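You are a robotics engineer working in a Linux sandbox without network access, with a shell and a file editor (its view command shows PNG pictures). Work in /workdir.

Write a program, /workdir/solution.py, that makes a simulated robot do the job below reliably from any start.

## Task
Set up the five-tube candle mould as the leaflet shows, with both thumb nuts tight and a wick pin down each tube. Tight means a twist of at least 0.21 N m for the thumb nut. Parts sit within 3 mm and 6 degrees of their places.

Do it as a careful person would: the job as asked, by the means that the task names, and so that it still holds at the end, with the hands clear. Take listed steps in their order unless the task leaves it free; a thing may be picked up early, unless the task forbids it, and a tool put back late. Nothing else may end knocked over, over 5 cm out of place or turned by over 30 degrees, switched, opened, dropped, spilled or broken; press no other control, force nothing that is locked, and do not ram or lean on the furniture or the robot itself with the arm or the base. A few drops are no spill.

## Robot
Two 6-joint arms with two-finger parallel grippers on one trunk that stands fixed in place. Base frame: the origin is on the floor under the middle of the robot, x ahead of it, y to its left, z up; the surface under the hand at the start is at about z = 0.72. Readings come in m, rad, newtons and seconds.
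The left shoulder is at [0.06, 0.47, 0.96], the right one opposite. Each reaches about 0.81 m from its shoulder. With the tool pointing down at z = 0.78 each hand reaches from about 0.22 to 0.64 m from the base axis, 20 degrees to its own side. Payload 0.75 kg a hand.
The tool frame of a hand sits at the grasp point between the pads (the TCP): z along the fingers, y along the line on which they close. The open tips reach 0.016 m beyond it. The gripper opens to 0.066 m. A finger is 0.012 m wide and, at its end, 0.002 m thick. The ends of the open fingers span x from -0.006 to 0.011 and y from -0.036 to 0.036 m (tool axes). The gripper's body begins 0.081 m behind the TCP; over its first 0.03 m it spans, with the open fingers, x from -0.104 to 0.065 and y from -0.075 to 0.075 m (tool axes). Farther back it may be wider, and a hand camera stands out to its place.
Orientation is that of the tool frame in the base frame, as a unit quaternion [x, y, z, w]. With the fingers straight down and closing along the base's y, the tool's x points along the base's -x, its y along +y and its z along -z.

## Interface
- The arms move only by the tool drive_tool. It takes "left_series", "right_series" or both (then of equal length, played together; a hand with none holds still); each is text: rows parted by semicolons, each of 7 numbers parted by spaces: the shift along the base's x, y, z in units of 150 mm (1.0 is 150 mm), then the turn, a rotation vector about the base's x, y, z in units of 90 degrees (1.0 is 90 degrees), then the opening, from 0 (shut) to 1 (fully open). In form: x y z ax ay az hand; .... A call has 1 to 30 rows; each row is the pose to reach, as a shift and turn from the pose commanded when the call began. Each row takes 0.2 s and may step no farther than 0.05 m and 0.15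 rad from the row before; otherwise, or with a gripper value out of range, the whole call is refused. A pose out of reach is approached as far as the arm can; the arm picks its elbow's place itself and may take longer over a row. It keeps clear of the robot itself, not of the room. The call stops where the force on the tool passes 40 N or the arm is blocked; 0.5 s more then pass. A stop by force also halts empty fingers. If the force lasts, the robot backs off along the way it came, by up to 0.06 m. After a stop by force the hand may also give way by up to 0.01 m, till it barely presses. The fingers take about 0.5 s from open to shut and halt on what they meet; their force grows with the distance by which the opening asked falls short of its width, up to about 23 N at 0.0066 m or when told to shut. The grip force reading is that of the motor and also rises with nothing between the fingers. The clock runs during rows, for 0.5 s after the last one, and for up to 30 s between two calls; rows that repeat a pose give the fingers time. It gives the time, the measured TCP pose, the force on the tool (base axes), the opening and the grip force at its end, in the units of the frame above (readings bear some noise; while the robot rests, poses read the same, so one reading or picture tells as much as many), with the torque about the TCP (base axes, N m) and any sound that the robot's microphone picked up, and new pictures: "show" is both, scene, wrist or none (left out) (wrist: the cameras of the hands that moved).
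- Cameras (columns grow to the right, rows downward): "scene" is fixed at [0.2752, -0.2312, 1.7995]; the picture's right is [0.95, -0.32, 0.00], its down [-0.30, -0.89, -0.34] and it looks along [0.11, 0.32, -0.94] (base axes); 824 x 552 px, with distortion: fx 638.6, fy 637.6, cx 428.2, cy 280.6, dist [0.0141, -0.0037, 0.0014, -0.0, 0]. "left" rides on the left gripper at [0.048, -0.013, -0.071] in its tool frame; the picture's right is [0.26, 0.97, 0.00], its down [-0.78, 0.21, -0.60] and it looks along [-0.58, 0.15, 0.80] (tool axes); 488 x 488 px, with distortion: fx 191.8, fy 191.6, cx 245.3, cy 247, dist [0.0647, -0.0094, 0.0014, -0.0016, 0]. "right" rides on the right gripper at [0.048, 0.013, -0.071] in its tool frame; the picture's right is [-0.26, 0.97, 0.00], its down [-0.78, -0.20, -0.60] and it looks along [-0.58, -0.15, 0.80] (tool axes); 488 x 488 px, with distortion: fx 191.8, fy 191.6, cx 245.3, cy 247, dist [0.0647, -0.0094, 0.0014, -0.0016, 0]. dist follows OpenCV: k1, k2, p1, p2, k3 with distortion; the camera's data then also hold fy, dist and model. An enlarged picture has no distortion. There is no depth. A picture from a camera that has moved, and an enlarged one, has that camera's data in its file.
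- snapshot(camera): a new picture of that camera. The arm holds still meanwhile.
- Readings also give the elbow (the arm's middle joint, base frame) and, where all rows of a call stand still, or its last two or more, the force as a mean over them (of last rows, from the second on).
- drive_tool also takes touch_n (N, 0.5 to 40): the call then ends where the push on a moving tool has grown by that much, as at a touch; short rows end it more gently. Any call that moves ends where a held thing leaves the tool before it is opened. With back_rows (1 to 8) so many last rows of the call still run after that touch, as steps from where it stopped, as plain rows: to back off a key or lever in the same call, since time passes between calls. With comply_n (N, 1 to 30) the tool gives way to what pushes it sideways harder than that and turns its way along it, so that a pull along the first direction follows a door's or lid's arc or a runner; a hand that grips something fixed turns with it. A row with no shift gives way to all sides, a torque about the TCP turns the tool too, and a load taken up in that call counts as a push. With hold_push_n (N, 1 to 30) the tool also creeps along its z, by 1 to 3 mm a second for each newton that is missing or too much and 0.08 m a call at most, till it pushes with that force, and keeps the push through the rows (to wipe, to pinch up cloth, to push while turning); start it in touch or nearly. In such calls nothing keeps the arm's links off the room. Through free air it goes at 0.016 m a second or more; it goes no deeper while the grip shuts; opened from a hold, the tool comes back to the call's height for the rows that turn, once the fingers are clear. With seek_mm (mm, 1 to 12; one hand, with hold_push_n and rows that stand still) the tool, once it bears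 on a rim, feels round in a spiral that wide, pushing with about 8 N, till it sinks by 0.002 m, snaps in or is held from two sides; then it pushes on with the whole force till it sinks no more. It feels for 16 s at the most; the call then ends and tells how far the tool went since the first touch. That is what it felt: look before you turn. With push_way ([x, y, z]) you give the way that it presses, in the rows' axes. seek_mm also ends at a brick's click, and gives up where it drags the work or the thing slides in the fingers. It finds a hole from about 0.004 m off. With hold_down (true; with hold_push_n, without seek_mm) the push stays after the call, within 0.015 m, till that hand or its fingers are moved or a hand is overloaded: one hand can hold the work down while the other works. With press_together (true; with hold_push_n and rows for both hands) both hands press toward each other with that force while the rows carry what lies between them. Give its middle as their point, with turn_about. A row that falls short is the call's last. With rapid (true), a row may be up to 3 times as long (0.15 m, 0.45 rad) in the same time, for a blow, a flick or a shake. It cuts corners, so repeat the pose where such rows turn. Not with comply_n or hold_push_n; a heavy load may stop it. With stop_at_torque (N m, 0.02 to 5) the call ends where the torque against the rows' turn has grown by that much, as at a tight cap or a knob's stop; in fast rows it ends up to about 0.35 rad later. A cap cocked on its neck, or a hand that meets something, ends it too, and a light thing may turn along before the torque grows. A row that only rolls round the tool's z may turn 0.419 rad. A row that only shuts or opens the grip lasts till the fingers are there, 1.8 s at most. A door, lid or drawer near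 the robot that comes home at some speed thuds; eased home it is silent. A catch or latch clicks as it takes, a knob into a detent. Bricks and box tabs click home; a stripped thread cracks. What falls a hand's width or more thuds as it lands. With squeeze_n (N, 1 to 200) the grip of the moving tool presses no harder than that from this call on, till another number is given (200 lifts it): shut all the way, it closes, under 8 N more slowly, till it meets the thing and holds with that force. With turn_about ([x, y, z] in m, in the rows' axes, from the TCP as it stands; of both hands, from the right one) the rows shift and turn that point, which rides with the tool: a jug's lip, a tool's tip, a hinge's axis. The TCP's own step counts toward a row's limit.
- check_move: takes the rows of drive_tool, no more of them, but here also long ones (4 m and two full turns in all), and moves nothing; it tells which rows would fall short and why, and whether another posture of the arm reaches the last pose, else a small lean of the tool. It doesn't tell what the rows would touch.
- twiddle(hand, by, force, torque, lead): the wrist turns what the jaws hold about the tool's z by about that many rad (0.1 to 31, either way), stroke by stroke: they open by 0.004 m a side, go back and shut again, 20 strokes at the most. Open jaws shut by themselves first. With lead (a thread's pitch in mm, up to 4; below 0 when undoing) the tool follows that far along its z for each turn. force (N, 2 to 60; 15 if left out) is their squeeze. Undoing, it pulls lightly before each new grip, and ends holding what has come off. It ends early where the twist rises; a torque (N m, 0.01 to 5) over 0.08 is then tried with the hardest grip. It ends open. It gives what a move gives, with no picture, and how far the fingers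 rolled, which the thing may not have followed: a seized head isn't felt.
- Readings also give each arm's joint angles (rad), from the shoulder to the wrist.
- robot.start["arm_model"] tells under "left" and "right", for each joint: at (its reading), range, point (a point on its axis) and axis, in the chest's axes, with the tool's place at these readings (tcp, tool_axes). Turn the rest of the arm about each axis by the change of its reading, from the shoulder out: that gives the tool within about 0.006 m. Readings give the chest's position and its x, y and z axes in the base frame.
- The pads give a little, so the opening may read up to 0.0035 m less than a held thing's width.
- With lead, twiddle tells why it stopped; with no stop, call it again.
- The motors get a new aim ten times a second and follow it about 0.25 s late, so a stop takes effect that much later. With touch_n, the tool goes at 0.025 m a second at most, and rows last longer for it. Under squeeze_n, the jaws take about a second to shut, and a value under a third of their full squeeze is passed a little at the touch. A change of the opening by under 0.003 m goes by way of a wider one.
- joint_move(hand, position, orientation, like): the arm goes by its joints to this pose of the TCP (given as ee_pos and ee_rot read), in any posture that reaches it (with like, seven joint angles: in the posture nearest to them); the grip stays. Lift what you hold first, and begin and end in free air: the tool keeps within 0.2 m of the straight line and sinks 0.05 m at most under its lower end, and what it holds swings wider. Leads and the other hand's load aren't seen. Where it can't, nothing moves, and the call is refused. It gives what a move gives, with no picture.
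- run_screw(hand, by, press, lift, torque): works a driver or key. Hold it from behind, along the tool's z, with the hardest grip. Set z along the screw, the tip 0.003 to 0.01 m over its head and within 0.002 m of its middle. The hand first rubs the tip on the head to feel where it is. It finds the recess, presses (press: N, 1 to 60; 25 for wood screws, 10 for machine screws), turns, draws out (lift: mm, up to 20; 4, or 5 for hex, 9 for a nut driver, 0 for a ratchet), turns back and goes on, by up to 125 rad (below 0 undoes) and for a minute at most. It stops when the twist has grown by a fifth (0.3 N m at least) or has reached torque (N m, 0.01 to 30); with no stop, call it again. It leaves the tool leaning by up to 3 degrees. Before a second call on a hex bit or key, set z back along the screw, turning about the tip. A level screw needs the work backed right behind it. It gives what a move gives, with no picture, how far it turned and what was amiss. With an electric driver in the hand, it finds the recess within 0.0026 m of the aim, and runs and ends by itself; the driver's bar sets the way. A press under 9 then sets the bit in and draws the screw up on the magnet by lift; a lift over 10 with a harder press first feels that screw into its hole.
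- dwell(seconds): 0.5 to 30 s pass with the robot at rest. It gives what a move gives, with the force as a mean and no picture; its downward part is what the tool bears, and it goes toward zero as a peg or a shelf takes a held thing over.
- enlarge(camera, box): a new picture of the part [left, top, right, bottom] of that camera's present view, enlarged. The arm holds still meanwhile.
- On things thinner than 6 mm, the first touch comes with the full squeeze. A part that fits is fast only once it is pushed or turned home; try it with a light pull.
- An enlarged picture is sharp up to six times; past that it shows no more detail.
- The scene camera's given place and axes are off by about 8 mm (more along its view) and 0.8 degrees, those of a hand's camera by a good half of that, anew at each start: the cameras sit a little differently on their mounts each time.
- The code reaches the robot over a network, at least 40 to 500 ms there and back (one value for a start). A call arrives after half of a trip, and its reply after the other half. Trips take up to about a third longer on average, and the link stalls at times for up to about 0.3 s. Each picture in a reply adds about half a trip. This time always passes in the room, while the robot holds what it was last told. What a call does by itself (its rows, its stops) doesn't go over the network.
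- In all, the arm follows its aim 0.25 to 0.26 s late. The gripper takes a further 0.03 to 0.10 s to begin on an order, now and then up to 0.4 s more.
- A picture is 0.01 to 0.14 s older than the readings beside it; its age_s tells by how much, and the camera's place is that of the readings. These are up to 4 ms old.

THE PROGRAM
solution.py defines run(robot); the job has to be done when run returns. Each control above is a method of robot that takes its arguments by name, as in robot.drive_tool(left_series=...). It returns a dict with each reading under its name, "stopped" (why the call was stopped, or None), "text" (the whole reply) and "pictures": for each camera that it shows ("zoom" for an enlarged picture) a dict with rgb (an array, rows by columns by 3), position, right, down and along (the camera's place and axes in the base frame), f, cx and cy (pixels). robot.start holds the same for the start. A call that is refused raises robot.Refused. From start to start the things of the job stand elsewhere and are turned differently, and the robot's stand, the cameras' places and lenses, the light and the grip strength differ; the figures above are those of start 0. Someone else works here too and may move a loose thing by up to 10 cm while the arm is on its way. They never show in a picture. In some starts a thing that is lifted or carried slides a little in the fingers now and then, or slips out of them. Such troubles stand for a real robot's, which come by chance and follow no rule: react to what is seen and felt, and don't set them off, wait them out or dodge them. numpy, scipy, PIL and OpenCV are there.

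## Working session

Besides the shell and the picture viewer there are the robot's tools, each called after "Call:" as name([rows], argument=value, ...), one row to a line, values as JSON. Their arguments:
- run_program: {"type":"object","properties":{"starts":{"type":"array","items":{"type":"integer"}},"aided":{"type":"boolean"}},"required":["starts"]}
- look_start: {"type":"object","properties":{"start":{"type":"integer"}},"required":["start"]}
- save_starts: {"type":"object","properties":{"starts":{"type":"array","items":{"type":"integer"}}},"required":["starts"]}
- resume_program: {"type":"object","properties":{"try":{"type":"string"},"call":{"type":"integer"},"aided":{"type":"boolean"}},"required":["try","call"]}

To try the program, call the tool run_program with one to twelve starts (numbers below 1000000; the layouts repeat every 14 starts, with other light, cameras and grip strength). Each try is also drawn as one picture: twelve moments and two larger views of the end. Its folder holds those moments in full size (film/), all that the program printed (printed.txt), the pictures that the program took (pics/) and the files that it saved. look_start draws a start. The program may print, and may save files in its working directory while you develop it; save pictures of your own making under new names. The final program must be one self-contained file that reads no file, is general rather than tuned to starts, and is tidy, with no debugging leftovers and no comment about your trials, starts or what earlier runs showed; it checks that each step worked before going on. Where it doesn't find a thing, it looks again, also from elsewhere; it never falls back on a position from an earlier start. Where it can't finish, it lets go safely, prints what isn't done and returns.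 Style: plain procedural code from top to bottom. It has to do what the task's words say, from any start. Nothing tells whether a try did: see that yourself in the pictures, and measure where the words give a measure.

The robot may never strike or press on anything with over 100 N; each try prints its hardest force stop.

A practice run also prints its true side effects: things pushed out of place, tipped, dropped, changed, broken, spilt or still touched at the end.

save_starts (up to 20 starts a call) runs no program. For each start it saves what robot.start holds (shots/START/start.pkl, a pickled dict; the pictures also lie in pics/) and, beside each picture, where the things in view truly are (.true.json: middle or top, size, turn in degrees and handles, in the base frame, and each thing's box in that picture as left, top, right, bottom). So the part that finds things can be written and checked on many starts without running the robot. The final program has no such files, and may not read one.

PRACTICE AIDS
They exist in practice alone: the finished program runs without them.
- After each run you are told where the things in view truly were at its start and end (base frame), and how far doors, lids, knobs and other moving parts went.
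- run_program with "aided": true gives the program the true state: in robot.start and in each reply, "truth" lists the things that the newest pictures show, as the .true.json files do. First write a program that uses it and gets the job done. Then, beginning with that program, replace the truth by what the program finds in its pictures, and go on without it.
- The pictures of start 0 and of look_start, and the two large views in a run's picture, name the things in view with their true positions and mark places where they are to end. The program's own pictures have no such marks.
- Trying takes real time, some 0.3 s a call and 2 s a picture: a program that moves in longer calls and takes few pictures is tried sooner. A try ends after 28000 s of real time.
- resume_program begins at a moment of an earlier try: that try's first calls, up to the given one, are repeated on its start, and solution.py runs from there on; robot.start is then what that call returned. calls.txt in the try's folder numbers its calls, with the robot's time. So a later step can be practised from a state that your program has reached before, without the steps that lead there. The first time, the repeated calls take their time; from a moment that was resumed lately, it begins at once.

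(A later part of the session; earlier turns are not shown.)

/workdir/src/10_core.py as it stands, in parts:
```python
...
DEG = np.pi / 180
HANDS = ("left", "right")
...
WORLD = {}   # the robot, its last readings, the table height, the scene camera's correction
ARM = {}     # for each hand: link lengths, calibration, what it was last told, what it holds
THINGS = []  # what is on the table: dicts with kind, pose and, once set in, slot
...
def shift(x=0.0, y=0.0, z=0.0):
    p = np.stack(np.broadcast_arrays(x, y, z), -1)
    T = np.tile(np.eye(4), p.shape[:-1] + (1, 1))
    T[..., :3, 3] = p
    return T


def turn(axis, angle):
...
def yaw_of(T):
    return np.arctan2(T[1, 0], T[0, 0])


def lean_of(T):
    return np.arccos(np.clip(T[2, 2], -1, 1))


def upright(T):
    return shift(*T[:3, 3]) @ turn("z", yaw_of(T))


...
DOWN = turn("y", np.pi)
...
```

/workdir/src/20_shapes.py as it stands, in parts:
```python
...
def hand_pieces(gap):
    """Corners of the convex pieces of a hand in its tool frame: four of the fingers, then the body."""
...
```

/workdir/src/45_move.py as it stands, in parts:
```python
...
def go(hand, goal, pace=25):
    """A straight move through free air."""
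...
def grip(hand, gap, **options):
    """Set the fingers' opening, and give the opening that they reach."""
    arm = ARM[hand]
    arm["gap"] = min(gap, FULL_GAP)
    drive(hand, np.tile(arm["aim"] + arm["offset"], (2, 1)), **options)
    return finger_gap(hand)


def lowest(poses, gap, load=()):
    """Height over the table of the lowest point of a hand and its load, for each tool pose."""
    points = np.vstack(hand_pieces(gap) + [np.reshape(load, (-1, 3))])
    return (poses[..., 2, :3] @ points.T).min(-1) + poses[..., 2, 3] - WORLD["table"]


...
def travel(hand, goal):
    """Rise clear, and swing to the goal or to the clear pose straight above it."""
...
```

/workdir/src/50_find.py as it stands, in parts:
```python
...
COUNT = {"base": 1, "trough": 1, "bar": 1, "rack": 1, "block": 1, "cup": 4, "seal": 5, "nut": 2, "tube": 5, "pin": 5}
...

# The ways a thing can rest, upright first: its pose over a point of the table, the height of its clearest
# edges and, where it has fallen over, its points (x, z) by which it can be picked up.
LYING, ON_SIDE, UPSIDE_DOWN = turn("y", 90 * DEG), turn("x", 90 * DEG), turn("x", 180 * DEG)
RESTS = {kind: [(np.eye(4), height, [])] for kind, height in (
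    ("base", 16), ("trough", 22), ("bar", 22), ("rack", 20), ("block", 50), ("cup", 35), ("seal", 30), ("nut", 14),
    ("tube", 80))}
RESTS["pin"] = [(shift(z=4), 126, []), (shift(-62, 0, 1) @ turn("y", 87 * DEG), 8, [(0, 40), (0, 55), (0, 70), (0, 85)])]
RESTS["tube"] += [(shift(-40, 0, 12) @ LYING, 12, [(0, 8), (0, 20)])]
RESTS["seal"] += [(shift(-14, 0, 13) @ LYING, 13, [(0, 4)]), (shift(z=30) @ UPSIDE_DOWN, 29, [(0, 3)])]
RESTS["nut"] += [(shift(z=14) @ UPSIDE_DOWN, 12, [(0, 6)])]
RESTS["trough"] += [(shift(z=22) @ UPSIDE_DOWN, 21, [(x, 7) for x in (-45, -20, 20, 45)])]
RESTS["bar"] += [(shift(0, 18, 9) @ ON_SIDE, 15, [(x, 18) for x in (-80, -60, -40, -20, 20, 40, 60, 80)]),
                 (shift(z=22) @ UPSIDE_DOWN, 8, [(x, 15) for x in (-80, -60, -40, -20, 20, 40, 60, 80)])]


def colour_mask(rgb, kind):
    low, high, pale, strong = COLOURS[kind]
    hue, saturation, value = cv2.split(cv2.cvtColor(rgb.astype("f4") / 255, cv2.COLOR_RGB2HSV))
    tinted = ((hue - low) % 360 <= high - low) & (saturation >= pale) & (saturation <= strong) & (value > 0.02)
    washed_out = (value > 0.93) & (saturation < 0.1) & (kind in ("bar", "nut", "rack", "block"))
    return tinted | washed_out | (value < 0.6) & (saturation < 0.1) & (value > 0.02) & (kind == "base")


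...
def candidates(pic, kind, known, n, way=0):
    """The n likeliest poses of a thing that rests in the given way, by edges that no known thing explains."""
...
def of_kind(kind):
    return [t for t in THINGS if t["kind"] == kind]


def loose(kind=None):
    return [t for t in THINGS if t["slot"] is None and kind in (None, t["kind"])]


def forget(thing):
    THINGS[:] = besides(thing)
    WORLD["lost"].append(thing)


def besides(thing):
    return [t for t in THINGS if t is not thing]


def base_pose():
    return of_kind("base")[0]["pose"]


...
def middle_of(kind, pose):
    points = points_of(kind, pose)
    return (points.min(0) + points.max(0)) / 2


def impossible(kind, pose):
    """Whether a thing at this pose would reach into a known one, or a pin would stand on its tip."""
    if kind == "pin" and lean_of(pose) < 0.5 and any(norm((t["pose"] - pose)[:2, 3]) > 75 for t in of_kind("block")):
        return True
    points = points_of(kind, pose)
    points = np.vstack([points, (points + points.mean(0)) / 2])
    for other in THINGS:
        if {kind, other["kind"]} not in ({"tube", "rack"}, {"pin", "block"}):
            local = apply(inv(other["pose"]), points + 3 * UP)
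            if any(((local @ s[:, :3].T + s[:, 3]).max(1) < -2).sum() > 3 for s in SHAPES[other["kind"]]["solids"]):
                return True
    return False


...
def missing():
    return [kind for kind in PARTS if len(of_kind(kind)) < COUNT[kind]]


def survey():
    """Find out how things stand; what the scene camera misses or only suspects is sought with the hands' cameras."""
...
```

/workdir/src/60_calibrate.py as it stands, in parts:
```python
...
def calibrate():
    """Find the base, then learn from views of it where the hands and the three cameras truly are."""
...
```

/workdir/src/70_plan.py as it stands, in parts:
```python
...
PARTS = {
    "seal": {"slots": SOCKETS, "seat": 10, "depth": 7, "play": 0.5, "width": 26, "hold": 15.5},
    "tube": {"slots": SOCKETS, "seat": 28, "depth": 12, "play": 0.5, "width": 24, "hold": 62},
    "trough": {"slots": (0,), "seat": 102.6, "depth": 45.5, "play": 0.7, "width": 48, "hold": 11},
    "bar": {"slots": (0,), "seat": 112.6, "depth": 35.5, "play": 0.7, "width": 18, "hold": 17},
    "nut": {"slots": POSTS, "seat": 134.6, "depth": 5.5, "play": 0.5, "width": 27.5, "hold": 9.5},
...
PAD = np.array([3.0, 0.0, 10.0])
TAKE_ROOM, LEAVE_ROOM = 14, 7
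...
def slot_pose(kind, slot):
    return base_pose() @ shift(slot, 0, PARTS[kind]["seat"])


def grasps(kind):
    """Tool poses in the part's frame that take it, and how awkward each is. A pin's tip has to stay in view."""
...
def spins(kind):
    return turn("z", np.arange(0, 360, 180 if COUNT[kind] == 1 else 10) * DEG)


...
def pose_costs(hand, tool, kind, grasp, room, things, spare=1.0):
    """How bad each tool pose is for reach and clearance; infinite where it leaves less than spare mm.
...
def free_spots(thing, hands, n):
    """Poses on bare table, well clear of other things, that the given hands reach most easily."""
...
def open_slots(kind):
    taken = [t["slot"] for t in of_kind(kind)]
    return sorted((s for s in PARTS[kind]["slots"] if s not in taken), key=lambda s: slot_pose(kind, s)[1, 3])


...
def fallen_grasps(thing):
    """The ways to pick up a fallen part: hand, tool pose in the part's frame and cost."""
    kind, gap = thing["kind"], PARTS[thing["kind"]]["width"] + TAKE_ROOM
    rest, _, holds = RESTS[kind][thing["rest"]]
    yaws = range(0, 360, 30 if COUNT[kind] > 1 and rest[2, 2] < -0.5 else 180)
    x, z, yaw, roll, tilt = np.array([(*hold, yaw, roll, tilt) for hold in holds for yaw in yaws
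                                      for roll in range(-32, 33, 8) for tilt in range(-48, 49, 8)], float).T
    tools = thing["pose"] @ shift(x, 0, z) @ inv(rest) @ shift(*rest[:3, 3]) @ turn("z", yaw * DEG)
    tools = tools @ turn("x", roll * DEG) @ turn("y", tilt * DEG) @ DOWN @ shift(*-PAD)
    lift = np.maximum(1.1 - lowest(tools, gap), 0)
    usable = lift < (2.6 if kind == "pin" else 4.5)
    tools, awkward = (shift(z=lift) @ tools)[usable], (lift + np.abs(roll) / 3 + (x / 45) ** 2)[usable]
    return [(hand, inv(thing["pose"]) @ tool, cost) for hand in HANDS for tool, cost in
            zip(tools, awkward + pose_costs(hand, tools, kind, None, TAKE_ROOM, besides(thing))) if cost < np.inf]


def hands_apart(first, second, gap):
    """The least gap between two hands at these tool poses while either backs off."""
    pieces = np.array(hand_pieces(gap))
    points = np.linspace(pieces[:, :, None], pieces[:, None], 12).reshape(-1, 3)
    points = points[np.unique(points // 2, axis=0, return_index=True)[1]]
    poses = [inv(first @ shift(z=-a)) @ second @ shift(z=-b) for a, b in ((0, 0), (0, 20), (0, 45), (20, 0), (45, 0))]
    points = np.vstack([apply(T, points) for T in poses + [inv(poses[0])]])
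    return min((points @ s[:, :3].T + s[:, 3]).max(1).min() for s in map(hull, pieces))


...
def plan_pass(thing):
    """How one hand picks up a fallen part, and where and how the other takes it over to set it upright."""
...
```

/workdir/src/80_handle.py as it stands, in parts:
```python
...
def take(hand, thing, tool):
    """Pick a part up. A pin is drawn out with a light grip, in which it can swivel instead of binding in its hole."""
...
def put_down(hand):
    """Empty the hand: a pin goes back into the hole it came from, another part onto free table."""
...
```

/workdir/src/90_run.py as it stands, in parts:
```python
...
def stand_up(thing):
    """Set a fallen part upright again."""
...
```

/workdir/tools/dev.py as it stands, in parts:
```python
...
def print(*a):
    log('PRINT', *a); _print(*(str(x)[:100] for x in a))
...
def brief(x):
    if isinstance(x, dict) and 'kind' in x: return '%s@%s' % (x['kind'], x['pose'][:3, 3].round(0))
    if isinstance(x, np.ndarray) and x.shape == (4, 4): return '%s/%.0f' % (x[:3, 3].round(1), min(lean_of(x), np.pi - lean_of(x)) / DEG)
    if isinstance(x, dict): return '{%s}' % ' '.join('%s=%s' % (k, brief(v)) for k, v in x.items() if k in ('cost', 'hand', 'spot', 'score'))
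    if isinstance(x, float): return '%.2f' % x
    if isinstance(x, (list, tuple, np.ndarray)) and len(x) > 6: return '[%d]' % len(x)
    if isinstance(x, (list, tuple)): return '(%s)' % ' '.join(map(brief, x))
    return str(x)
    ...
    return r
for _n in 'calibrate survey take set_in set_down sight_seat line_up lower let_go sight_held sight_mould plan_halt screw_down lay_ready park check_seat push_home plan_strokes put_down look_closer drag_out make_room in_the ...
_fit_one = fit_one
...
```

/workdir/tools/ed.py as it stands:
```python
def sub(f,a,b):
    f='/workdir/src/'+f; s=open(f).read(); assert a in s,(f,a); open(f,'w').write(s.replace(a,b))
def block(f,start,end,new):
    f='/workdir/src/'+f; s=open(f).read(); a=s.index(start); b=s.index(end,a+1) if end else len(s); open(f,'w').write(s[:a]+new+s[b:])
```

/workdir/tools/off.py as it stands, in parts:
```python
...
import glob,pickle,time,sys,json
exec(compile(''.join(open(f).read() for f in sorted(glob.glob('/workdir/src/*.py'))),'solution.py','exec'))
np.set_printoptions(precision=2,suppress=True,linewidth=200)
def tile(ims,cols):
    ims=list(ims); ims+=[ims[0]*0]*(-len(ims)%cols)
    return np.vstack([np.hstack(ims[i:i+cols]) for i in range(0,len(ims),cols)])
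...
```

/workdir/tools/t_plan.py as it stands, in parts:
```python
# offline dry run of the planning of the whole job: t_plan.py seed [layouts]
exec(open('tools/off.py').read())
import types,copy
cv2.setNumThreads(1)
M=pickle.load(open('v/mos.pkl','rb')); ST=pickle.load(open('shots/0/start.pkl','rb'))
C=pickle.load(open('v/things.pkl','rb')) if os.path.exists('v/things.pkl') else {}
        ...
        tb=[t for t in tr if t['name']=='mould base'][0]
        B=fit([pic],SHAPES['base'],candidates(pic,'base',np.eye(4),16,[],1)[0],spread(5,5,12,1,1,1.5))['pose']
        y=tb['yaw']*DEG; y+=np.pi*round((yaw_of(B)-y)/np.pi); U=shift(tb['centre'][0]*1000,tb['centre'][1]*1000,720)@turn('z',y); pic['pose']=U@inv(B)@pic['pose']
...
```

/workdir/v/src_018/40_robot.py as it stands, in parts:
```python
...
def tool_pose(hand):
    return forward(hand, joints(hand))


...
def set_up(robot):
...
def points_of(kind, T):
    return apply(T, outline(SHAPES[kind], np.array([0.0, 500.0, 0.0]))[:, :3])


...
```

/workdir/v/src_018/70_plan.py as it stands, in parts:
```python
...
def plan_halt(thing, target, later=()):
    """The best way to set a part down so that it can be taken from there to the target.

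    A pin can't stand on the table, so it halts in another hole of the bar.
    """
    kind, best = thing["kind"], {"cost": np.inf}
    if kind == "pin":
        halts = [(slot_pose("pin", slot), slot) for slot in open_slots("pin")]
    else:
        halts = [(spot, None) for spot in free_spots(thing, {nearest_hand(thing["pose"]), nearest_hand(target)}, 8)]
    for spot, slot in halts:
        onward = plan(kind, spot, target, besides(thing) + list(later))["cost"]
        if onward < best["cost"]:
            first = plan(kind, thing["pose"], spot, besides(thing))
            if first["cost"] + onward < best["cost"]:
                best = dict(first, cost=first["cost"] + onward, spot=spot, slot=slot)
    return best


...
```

View /workdir/v/a.jpg

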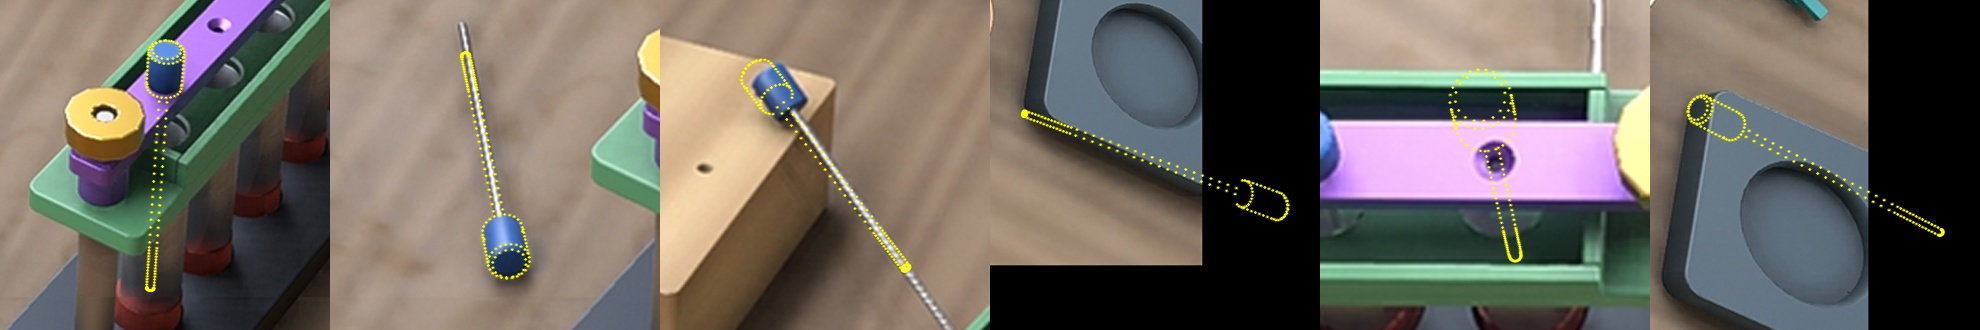

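```bash
cd /workdir && cat > /tmp/t2.py <<'EOF'
import glob
exec(open('tools/off.py').read().replace("''.join(open(f).read() for f in sorted(glob.glob('/workdir/src/*.py')))","''.join(open(f).read() for f in sorted(glob.glob('/workdir/src/*.py'))).replace('    peaks = np.argwhere','    globals().update(BEST=best,PTS=points,VIEW=view,FIELD=field)\\n    peaks = np.argwhere')"))
import types
cv2.setNumThreads(1)
ST=pickle.load(open('shots/0/start.pkl','rb'))
ims=[]
for f,c in (('018_start38/o1287',(509,73,725)),('018_start30/o1576',(392,194,730))):
    set_up(types.SimpleNamespace(start=ST))
    pic,things,WORLD['table']=pickle.load(open('runs/'+f+'.pkl','rb'))
    THINGS[:]=[dict(t,rest=0) for t in things]
    C=candidates(pic,'pin',THINGS,10,1)
    pk=np.argwhere((BEST==maximum_filter(BEST,15))&(BEST>.1)); pk=sorted(map(tuple,pk),key=lambda p:-BEST[p])[:12]
    print([(PTS[p][:2].round().tolist(),round(float(BEST[p]),2)) for p in pk])
    i,j=((np.array(c)-PTS[0,0])[:2]/1.5).astype(int)
    for a in (VIEW[...,::-1],np.dstack([norm(FIELD,axis=2)*255]*3).astype('u1'),np.dstack([np.clip(BEST*600,0,255)]*3).astype('u1')): ims.append(cv2.resize(a[i-55:i+55,j-55:j+55],None,fx=3,fy=3,interpolation=0))
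cv2.imwrite('v/a.jpg',tile(ims,6))
EOF
python3 /tmp/t2.py
```

```text
[([508.0, 84.0], 0.4), ([516.0, 70.0], 0.39), ([494.0, -252.0], 0.32), ([460.0, 176.0], 0.29), ([439.0, -82.0], 0.23), ([439.0, 159.0], 0.21), ([438.0, -598.0], 0.2), ([516.0, -246.0], 0.2), ([492.0, 166.0], 0.19), ([474.0, 75.0], 0.19), ([448.0, 87.0], 0.19), ([517.0, 160.0], 0.19)]
[([396.0, 195.0], 0.44), ([403.0, -600.0], 0.34), ([476.0, -598.0], 0.31), ([436.0, -536.0], 0.27), ([463.0, -534.0], 0.26), ([536.0, -600.0], 0.23), ([493.0, -598.0], 0.23), ([421.0, -598.0], 0.23), ([445.0, 160.0], 0.21), ([295.0, 328.0], 0.2), ([314.0, 286.0], 0.19), ([463.0, -560.0], 0.19)]
```

View /workdir/v/a.jpg

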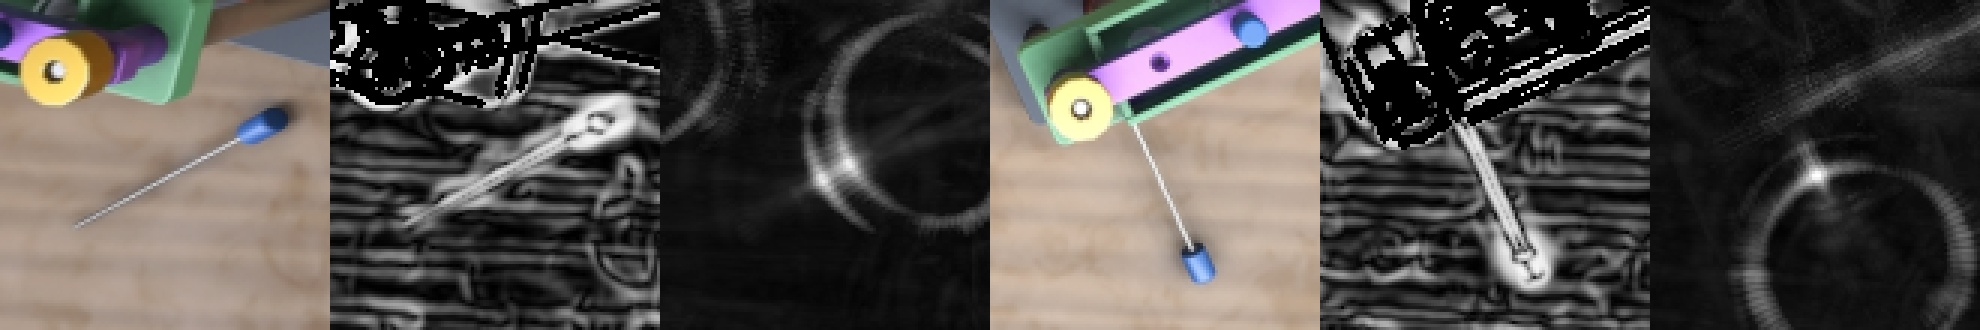

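```bash
cd /workdir && cat > /tmp/e.py <<'EOF'
exec(open('tools/ed.py').read())
F='50_find.py'
sub(F,'''    if kind == "pin" and lean_of(pose) < 0.5 and any(norm((t["pose"] - pose)[:2, 3]) > 75 for t in of_kind("block")):
        return True
''','''    if kind == "pin":
        return lean_of(pose) < 0.5 and any(norm((t["pose"] - pose)[:2, 3]) > 75 for t in of_kind("block"))
''')
sub(F,'''if {kind, other["kind"]} not in ({"tube", "rack"}, {"pin", "block"}):''','''if {kind, other["kind"]} not in ({"tube", "rack"}, {"block", "pin"}):''')
s=open('tools/t_plan.py').read().replace("candidates(pic,'base',np.eye(4),16,[],1)","candidates(pic,'base',[],1)")
open('tools/t_plan.py','w').write(s)
EOF
python3 /tmp/e.py && mv v/things.pkl v/things_old.pkl && timeout 560 python3 tools/t_plan.py 0 99
```

```text
3 {'cup': 2} max err 3.4
6 {'cup': 3} max err 3.6
9 {'cup': 0} max err 2.3
14 {} max err 1.7
15 {'cup': 3} max err 4.7
16 {'cup': 0} max err 6.4
18 {'cup': 2} max err 3.1
19 {} max err 3.2
21 {'cup': 0} max err 2.7
22 {'cup': 2} max err 3.5
24 {} max err 4.9
25 {'cup': 2} max err 3.4
26 {} max err 4.7
27 {} max err 3.5
```

```bash
cd /workdir && cat > tools/t_pass.py <<'EOF'
exec(open('tools/off.py').read())
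import types,copy
cv2.setNumThreads(1)
M=pickle.load(open('v/mos.pkl','rb')); ST=pickle.load(open('shots/0/start.pkl','rb')); C=pickle.load(open('v/things.pkl','rb'))
for kind in sys.argv[1:]:
  for way in range(1,len(RESTS[kind])):
    print(kind,way,end=': ')
    for s in C:
        set_up(types.SimpleNamespace(start=ST)); rng=np.random.default_rng(s)
        THINGS[:]=copy.deepcopy(C[s][0]); WORLD['overview']=dict(M[s][0],pose=C[s][1])
        for k in PARTS:
            if k==kind: break
            for t,slot in zip(loose(k),open_slots(k)): t.update(pose=slot_pose(k,slot),slot=slot)
        th=loose(kind)[rng.integers(COUNT[kind])]; THINGS[:]=besides(th); P=th['pose']
        for n in range(300):
            T=shift(*P[:2,3]+rng.normal(size=2)*(8+n),720)@turn('z',yaw_of(P)+(rng.normal()*.1+np.pi*rng.integers(2) if COUNT[kind]==1 else rng.uniform(0,7)))@RESTS[kind][way][0]
            pts=points_of(kind,T)[:,:2].astype('f4')
            if all(cv2.intersectConvexConvex(cv2.convexHull(pts),cv2.convexHull(points_of(o['kind'],o['pose'])[:,:2].astype('f4')))[0]<=0 for o in THINGS): break
        th.update(pose=T,rest=way); THINGS.append(th); t0=time.time()
        try:
            w=plan_pass(th); print('%s%.0f/%.0f/%.0fs'%(w['giver'][0],w['cost'],hands_apart(w['given'],w['taken'],PARTS[kind]['width']+TAKE_ROOM),time.time()-t0),end=' ',flush=True)
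        except Trouble as e: print('[%s %s]'%(str(e)[:9],middle_of(kind,T)[:2].round()),end=' ',flush=True)
    print()
EOF
(timeout 560 python3 tools/t_pass.py bar trough pin > /tmp/p1.txt 2>&1 &  timeout 560 python3 tools/t_pass.py tube seal nut > /tmp/p2.txt 2>&1; wait); cat /tmp/p1.txt /tmp/p2.txt
```

```text
bar 1: [no hand g [634. -42.]] [no hand g [658.  82.]] Traceback (most recent call last):
  File "/workdir/tools/t_pass.py", line 21, in <module>
    w=plan_pass(th); print('%s%.0f/%.0f/%.0fs'%(w['giver'][0],w['cost'],hands_apart(w['given'],w['taken'],PARTS[kind]['width']+TAKE_ROOM),time.time()-t0),end=' ',flush=True)
  File "solution.py", line 1445, in plan_pass
    cost += min(leavings[taker, j]) + max(22 - apart, 0) / 2
            ~~~~~~~~~~~~~~~~~~~~~~~~^~~~~~~~~~~~~~~~~~~~~~~~
  File "solution.py", line 1400, in hands_apart
    points = np.linspace(pieces[:, :, None], pieces[:, None], 12).reshape(-1, 3)
             ^^^^^^^^^^^^^^^^^^^^^^^^^^
ValueError: setting an array element with a sequence. The requested array has an inhomogeneous shape after 1 dimensions. The detected shape was (9,) + inhomogeneous part.
tube 1: Traceback (most recent call last):
  File "/workdir/tools/t_pass.py", line 21, in <module>
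    w=plan_pass(th); print('%s%.0f/%.0f/%.0fs'%(w['giver'][0],w['cost'],hands_apart(w['given'],w['taken'],PARTS[kind]['width']+TAKE_ROOM),time.time()-t0),end=' ',flush=True)
  File "solution.py", line 1445, in plan_pass
    cost += min(leavings[taker, j]) + max(22 - apart, 0) / 2
            ~~~~~~~~~~~~~~~~~~~~~~~~^~~~~~~~~~~~~~~~~~~~~~~~
  File "solution.py", line 1400, in hands_apart
    points = np.linspace(pieces[:, :, None], pieces[:, None], 12).reshape(-1, 3)
             ^^^^^^^^^^^^^^^^^^^^^^^^^^
ValueError: setting an array element with a sequence. The requested array has an inhomogeneous shape after 1 dimensions. The detected shape was (9,) + inhomogeneous part.
```

```bash
cd /workdir && cat > /tmp/e.py <<'EOF'
exec(open('tools/ed.py').read())
F='70_plan.py'
sub(F,'''    pieces = np.array(hand_pieces(gap))
    points = np.linspace(pieces[:, :, None], pieces[:, None], 12).reshape(-1, 3)
''','''    pieces = [np.array(piece) for piece in hand_pieces(gap)]
    points = np.vstack([np.linspace(piece[:, None], piece[None], 12).reshape(-1, 3) for piece in pieces])
''')
EOF
python3 /tmp/e.py; (timeout 560 python3 tools/t_pass.py bar trough pin > /tmp/p1.txt 2>&1 &  timeout 560 python3 tools/t_pass.py tube seal nut > /tmp/p2.txt 2>&1; wait); cat /tmp/p1.txt /tmp/p2.txt
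```

```text
bar 1: [no hand g [634. -42.]] [no hand g [658.  82.]] r4/34/1s [no hand g [658. 102.]] l3/22/1s l2/23/3s l14/38/1s l5/36/1s r4/30/1s r13/28/1s l14/38/1s r3/22/3s l10/41/1s l4/30/1s 
bar 2: [no hand g [627. -42.]] [no hand g [652.  83.]] r10/24/0s [no hand g [665. 102.]] l7/32/1s l8/28/1s [no hand g [604.  54.]] l9/39/1s r7/31/1s [no hand g [611. -38.]] [no hand g [604.  57.]] r7/26/1s [no hand g [632.  59.]] l8/32/1s 
trough 1: r16/24/4s l6/18/2s r3/22/1s [no hand g [609.  88.]] l3/21/1s l5/19/1s l4/21/1s l4/21/1s r3/22/1s r11/16/4s l2/23/2s r7/14/2s l5/21/1s l12/18/2s 
pin 1: r6/23/8s [no hand g [ 565. -296.]] [no hand g [ 472. -442.]] [no hand g [ 476. -180.]] [no hand g [ 607. -103.]] r9/15/11s r18/10/11s [no hand g [509. -88.]] [no hand g [ 473. -348.]] r5/23/9s r13/22/9s [no hand g [ 431. -254.]] [no hand g [ 610. -310.]] r10/15/10s 
tube 1: l0/32/1s l6/14/6s l0/24/1s [no hand g [719. 352.]] l0/25/3s l6/18/6s l0/26/2s l0/26/1s l0/22/2s l1/30/0s l0/31/1s l0/22/2s r5/19/7s l0/37/1s 
seal 1: [no hand g [219.  34.]] l5/12/9s l7/9/11s l6/11/8s l22/4/10s l6/11/8s l12/7/10s l6/10/9s l13/4/10s l6/12/9s l7/9/10s [the hands [680. 238.]] l7/10/8s l11/4/8s 
seal 2: l17/4/3s l10/5/2s l14/6/3s l8/9/2s l12/10/4s l8/11/2s l10/7/2s l10/7/2s l10/8/3s l7/14/3s l10/10/3s l8/7/5s l9/9/3s l9/6/3s 
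nut 1: [no hand g [ 201. -158.]] r13/7/2s r14/4/2s r14/6/2s r13/11/4s l15/4/2s r18/4/2s r12/9/3s r14/5/2s r15/7/2s r14/7/3s r14/4/2s r12/6/4s r14/9/2s 
```

```bash
cd /workdir && cat > /tmp/e.py <<'EOF'
exec(open('tools/ed.py').read())
F='50_find.py'
block(F,'# The ways a thing can rest','def colour_mask','''# The ways a thing can rest, upright first: its pose over a point of the table, the height of its clearest
# edges and, where it has fallen over, how far along and how high over that point it can be picked up.
LYING, ON_SIDE, UPSIDE_DOWN = turn("y", 90 * DEG), turn("x", 90 * DEG), turn("x", 180 * DEG)
RESTS = {kind: [(np.eye(4), height, [])] for kind, height in (
    ("base", 16), ("trough", 22), ("bar", 22), ("rack", 20), ("block", 50), ("cup", 35), ("seal", 30), ("nut", 14),
    ("tube", 80))}
RESTS["pin"] = [(shift(z=4), 126, []), (shift(-62, 0, 1) @ turn("y", 87 * DEG), 8, [(x, 6) for x in range(-45, 31, 15)])]
RESTS["tube"] += [(shift(-40, 0, 12) @ LYING, 12, [(-32, 12), (-20, 12)])]
RESTS["seal"] += [(shift(-14, 0, 13) @ LYING, 13, [(-10, 13)]), (shift(z=30) @ UPSIDE_DOWN, 29, [(0, 27)])]
RESTS["nut"] += [(shift(z=14) @ UPSIDE_DOWN, 12, [(0, 8)])]
RESTS["trough"] += [(shift(z=22) @ UPSIDE_DOWN, 21, [(x, 15) for x in (-45, -20, 20, 45)])]
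RESTS["bar"] += [(shift(0, 18, 9) @ ON_SIDE, 15, [(x, z) for x in range(-80, 81, 20) for z in (9, 14)]),
                 (shift(z=22) @ UPSIDE_DOWN, 8, [(x, 7) for x in range(-80, 81, 20)])]


''')
F='70_plan.py'
sub(F,'''thing["pose"] @ shift(x, 0, z) @ inv(rest) @ shift(*rest[:3, 3]) @ turn("z", yaw * DEG)''','''thing["pose"] @ inv(rest) @ shift(x, 0, z) @ turn("z", yaw * DEG)''')
EOF
python3 /tmp/e.py; grep -n "usable = lift" -B3 -A3 src/70_plan.py; python3 - <<'EOF'
exec(open('/workdir/tools/off.py').read())
for tilt in (-48,-32,-16,0,16,32,48):
    T=shift(z=720)@turn('y',tilt*DEG)@DOWN@shift(*-PAD); WORLD['table']=720
    print(tilt, lowest(T,27).round(1))
EOF
```

```text
225-    tools = thing["pose"] @ inv(rest) @ shift(x, 0, z) @ turn("z", yaw * DEG)
226-    tools = tools @ turn("x", roll * DEG) @ turn("y", tilt * DEG) @ DOWN @ shift(*-PAD)
227-    lift = np.maximum(1.1 - lowest(tools, gap), 0)
228:    usable = lift < (2.6 if kind == "pin" else 4.5)
229-    tools, awkward = (shift(z=lift) @ tools)[usable], (lift + np.abs(roll) / 3 + (x / 45) ** 2)[usable]
230-    return [(hand, inv(thing["pose"]) @ tool, cost) for hand in HANDS for tool, cost in
231-            zip(tools, awkward + pose_costs(hand, tools, kind, None, TAKE_ROOM, besides(thing))) if cost < np.inf]
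-48 -8.5
-32 -8.3
-16 -7.4
0 -6.0
16 -7.7
32 -8.8
48 -18.6
```

```bash
cd /workdir && cat > /tmp/e.py <<'EOF'
exec(open('tools/ed.py').read())
sub('50_find.py','for x in range(-45, 31, 15)','for x in (-20, -5, 10, 25)')
sub('70_plan.py','usable = lift < (2.6 if kind == "pin" else 4.5)','usable = lift < 4.5')
EOF
python3 /tmp/e.py; cat > exp/e7.py <<'EOF'
def topple(kind, axis, want):
    rng=np.random.default_rng(1); best=None
    for th in loose(kind)[:3]:
        poses,awk=grasps(kind); spots=free_spots(dict(th,kind='trough' if kind in('pin','tube') else kind),set(HANDS),4) or free_spots(dict(th,kind='seal'),set(HANDS),4)
        for i in rng.permutation(len(poses))[:400]:
            if awk[i]>9: continue
            for hand in HANDS:
                tk=th['pose']@spins(kind)@poses[i]
                for ang in range(want,40,-10):
                    if best and ang<=best[0]: break
                    for sg in (1,-1):
                        R=turn(axis,sg*ang*DEG); R=shift(*-middle_of(kind,R))@R
                        tl=np.concatenate([sp@spins(kind)@R@poses[i] for sp in spots]); tl=shift(z=6-lowest(tl,45,points_of(kind,inv(poses[i]))))@tl
                        c=pose_costs(hand,tl,kind,poses[i],20,besides(th),3)
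                        if c.min()<20:
                            c0=pose_costs(hand,tk,kind,poses[i],TAKE_ROOM,besides(th))
                            if c0.min()<12 and (not best or ang>best[0]): best=(ang,th,hand,tk[c0.argmin()],tl[c.argmin()])
            if best and best[0]==want: break
    ang,th,hand,tk,tl=best; print('topple',kind,ang)
    take(hand,th,tk); travel(hand,tl); go(hand,tl); ARM[hand]['held']=None; th['pose']=tool_pose(hand)@th['in_hand']; grip(hand,45); go(hand,tl@shift(z=-45),8); forget(th)
def main(robot):
    set_up(robot); calibrate(); survey()
    L=np.array([(510,97),(341,14),(278,247),(438,-42),(342,101),(335,-95),(454,72),(333,-79),(451,1),(356,-69),(387,59),(438,-40),(460,59),(440,106)])
    l=int(norm(L-base_pose()[:2,3],axis=1).argmin())
    todo=[[('bar','x',80),('tube','y',70)],[('pin','y',70),('seal','y',90)],[('tube','y',70),('nut','y',130)],[('seal','y',90),('bar','x',110)]][l%4]
    for kind,axis,want in todo:
        try: topple(kind,axis,want)
        except Exception as e: print('no topple',repr(e)); continue
        for n in range(2):
            try:
                survey()
                for h in HANDS:
                    if ARM[h]['held']: put_down(h)
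                for th in loose():
                    if th['rest']:
                        print('fallen',brief(th),th['rest'])
                        if kind=='pin':
                            home=WORLD['lost'][0]['home']; globals()['halts_for']=lambda t,h,f=halts_for:[(upright(home),None)] if t['kind']=='pin' else f(t,h)
                            globals()['leave_at_halt']=lambda t,w,f=leave_at_halt:put_down(w['hand']) if t['kind']=='pin' else f(t,w)
                        stand_up(th); print('stood',brief(th))
                break
            except (Trouble,robot.Refused) as e: print('Setback',e); WORLD['setbacks']+=1
    survey(); print('missing',missing(),[brief(t) for t in loose() if t['rest']])
EOF
sed -i "s/stand_up plan_pass'/stand_up plan_pass locate take_over pass_over lower_pin seat_fit'/" tools/dev.py; ./build.sh dev exp/e7.py
```

```text
2097 solution.py
```

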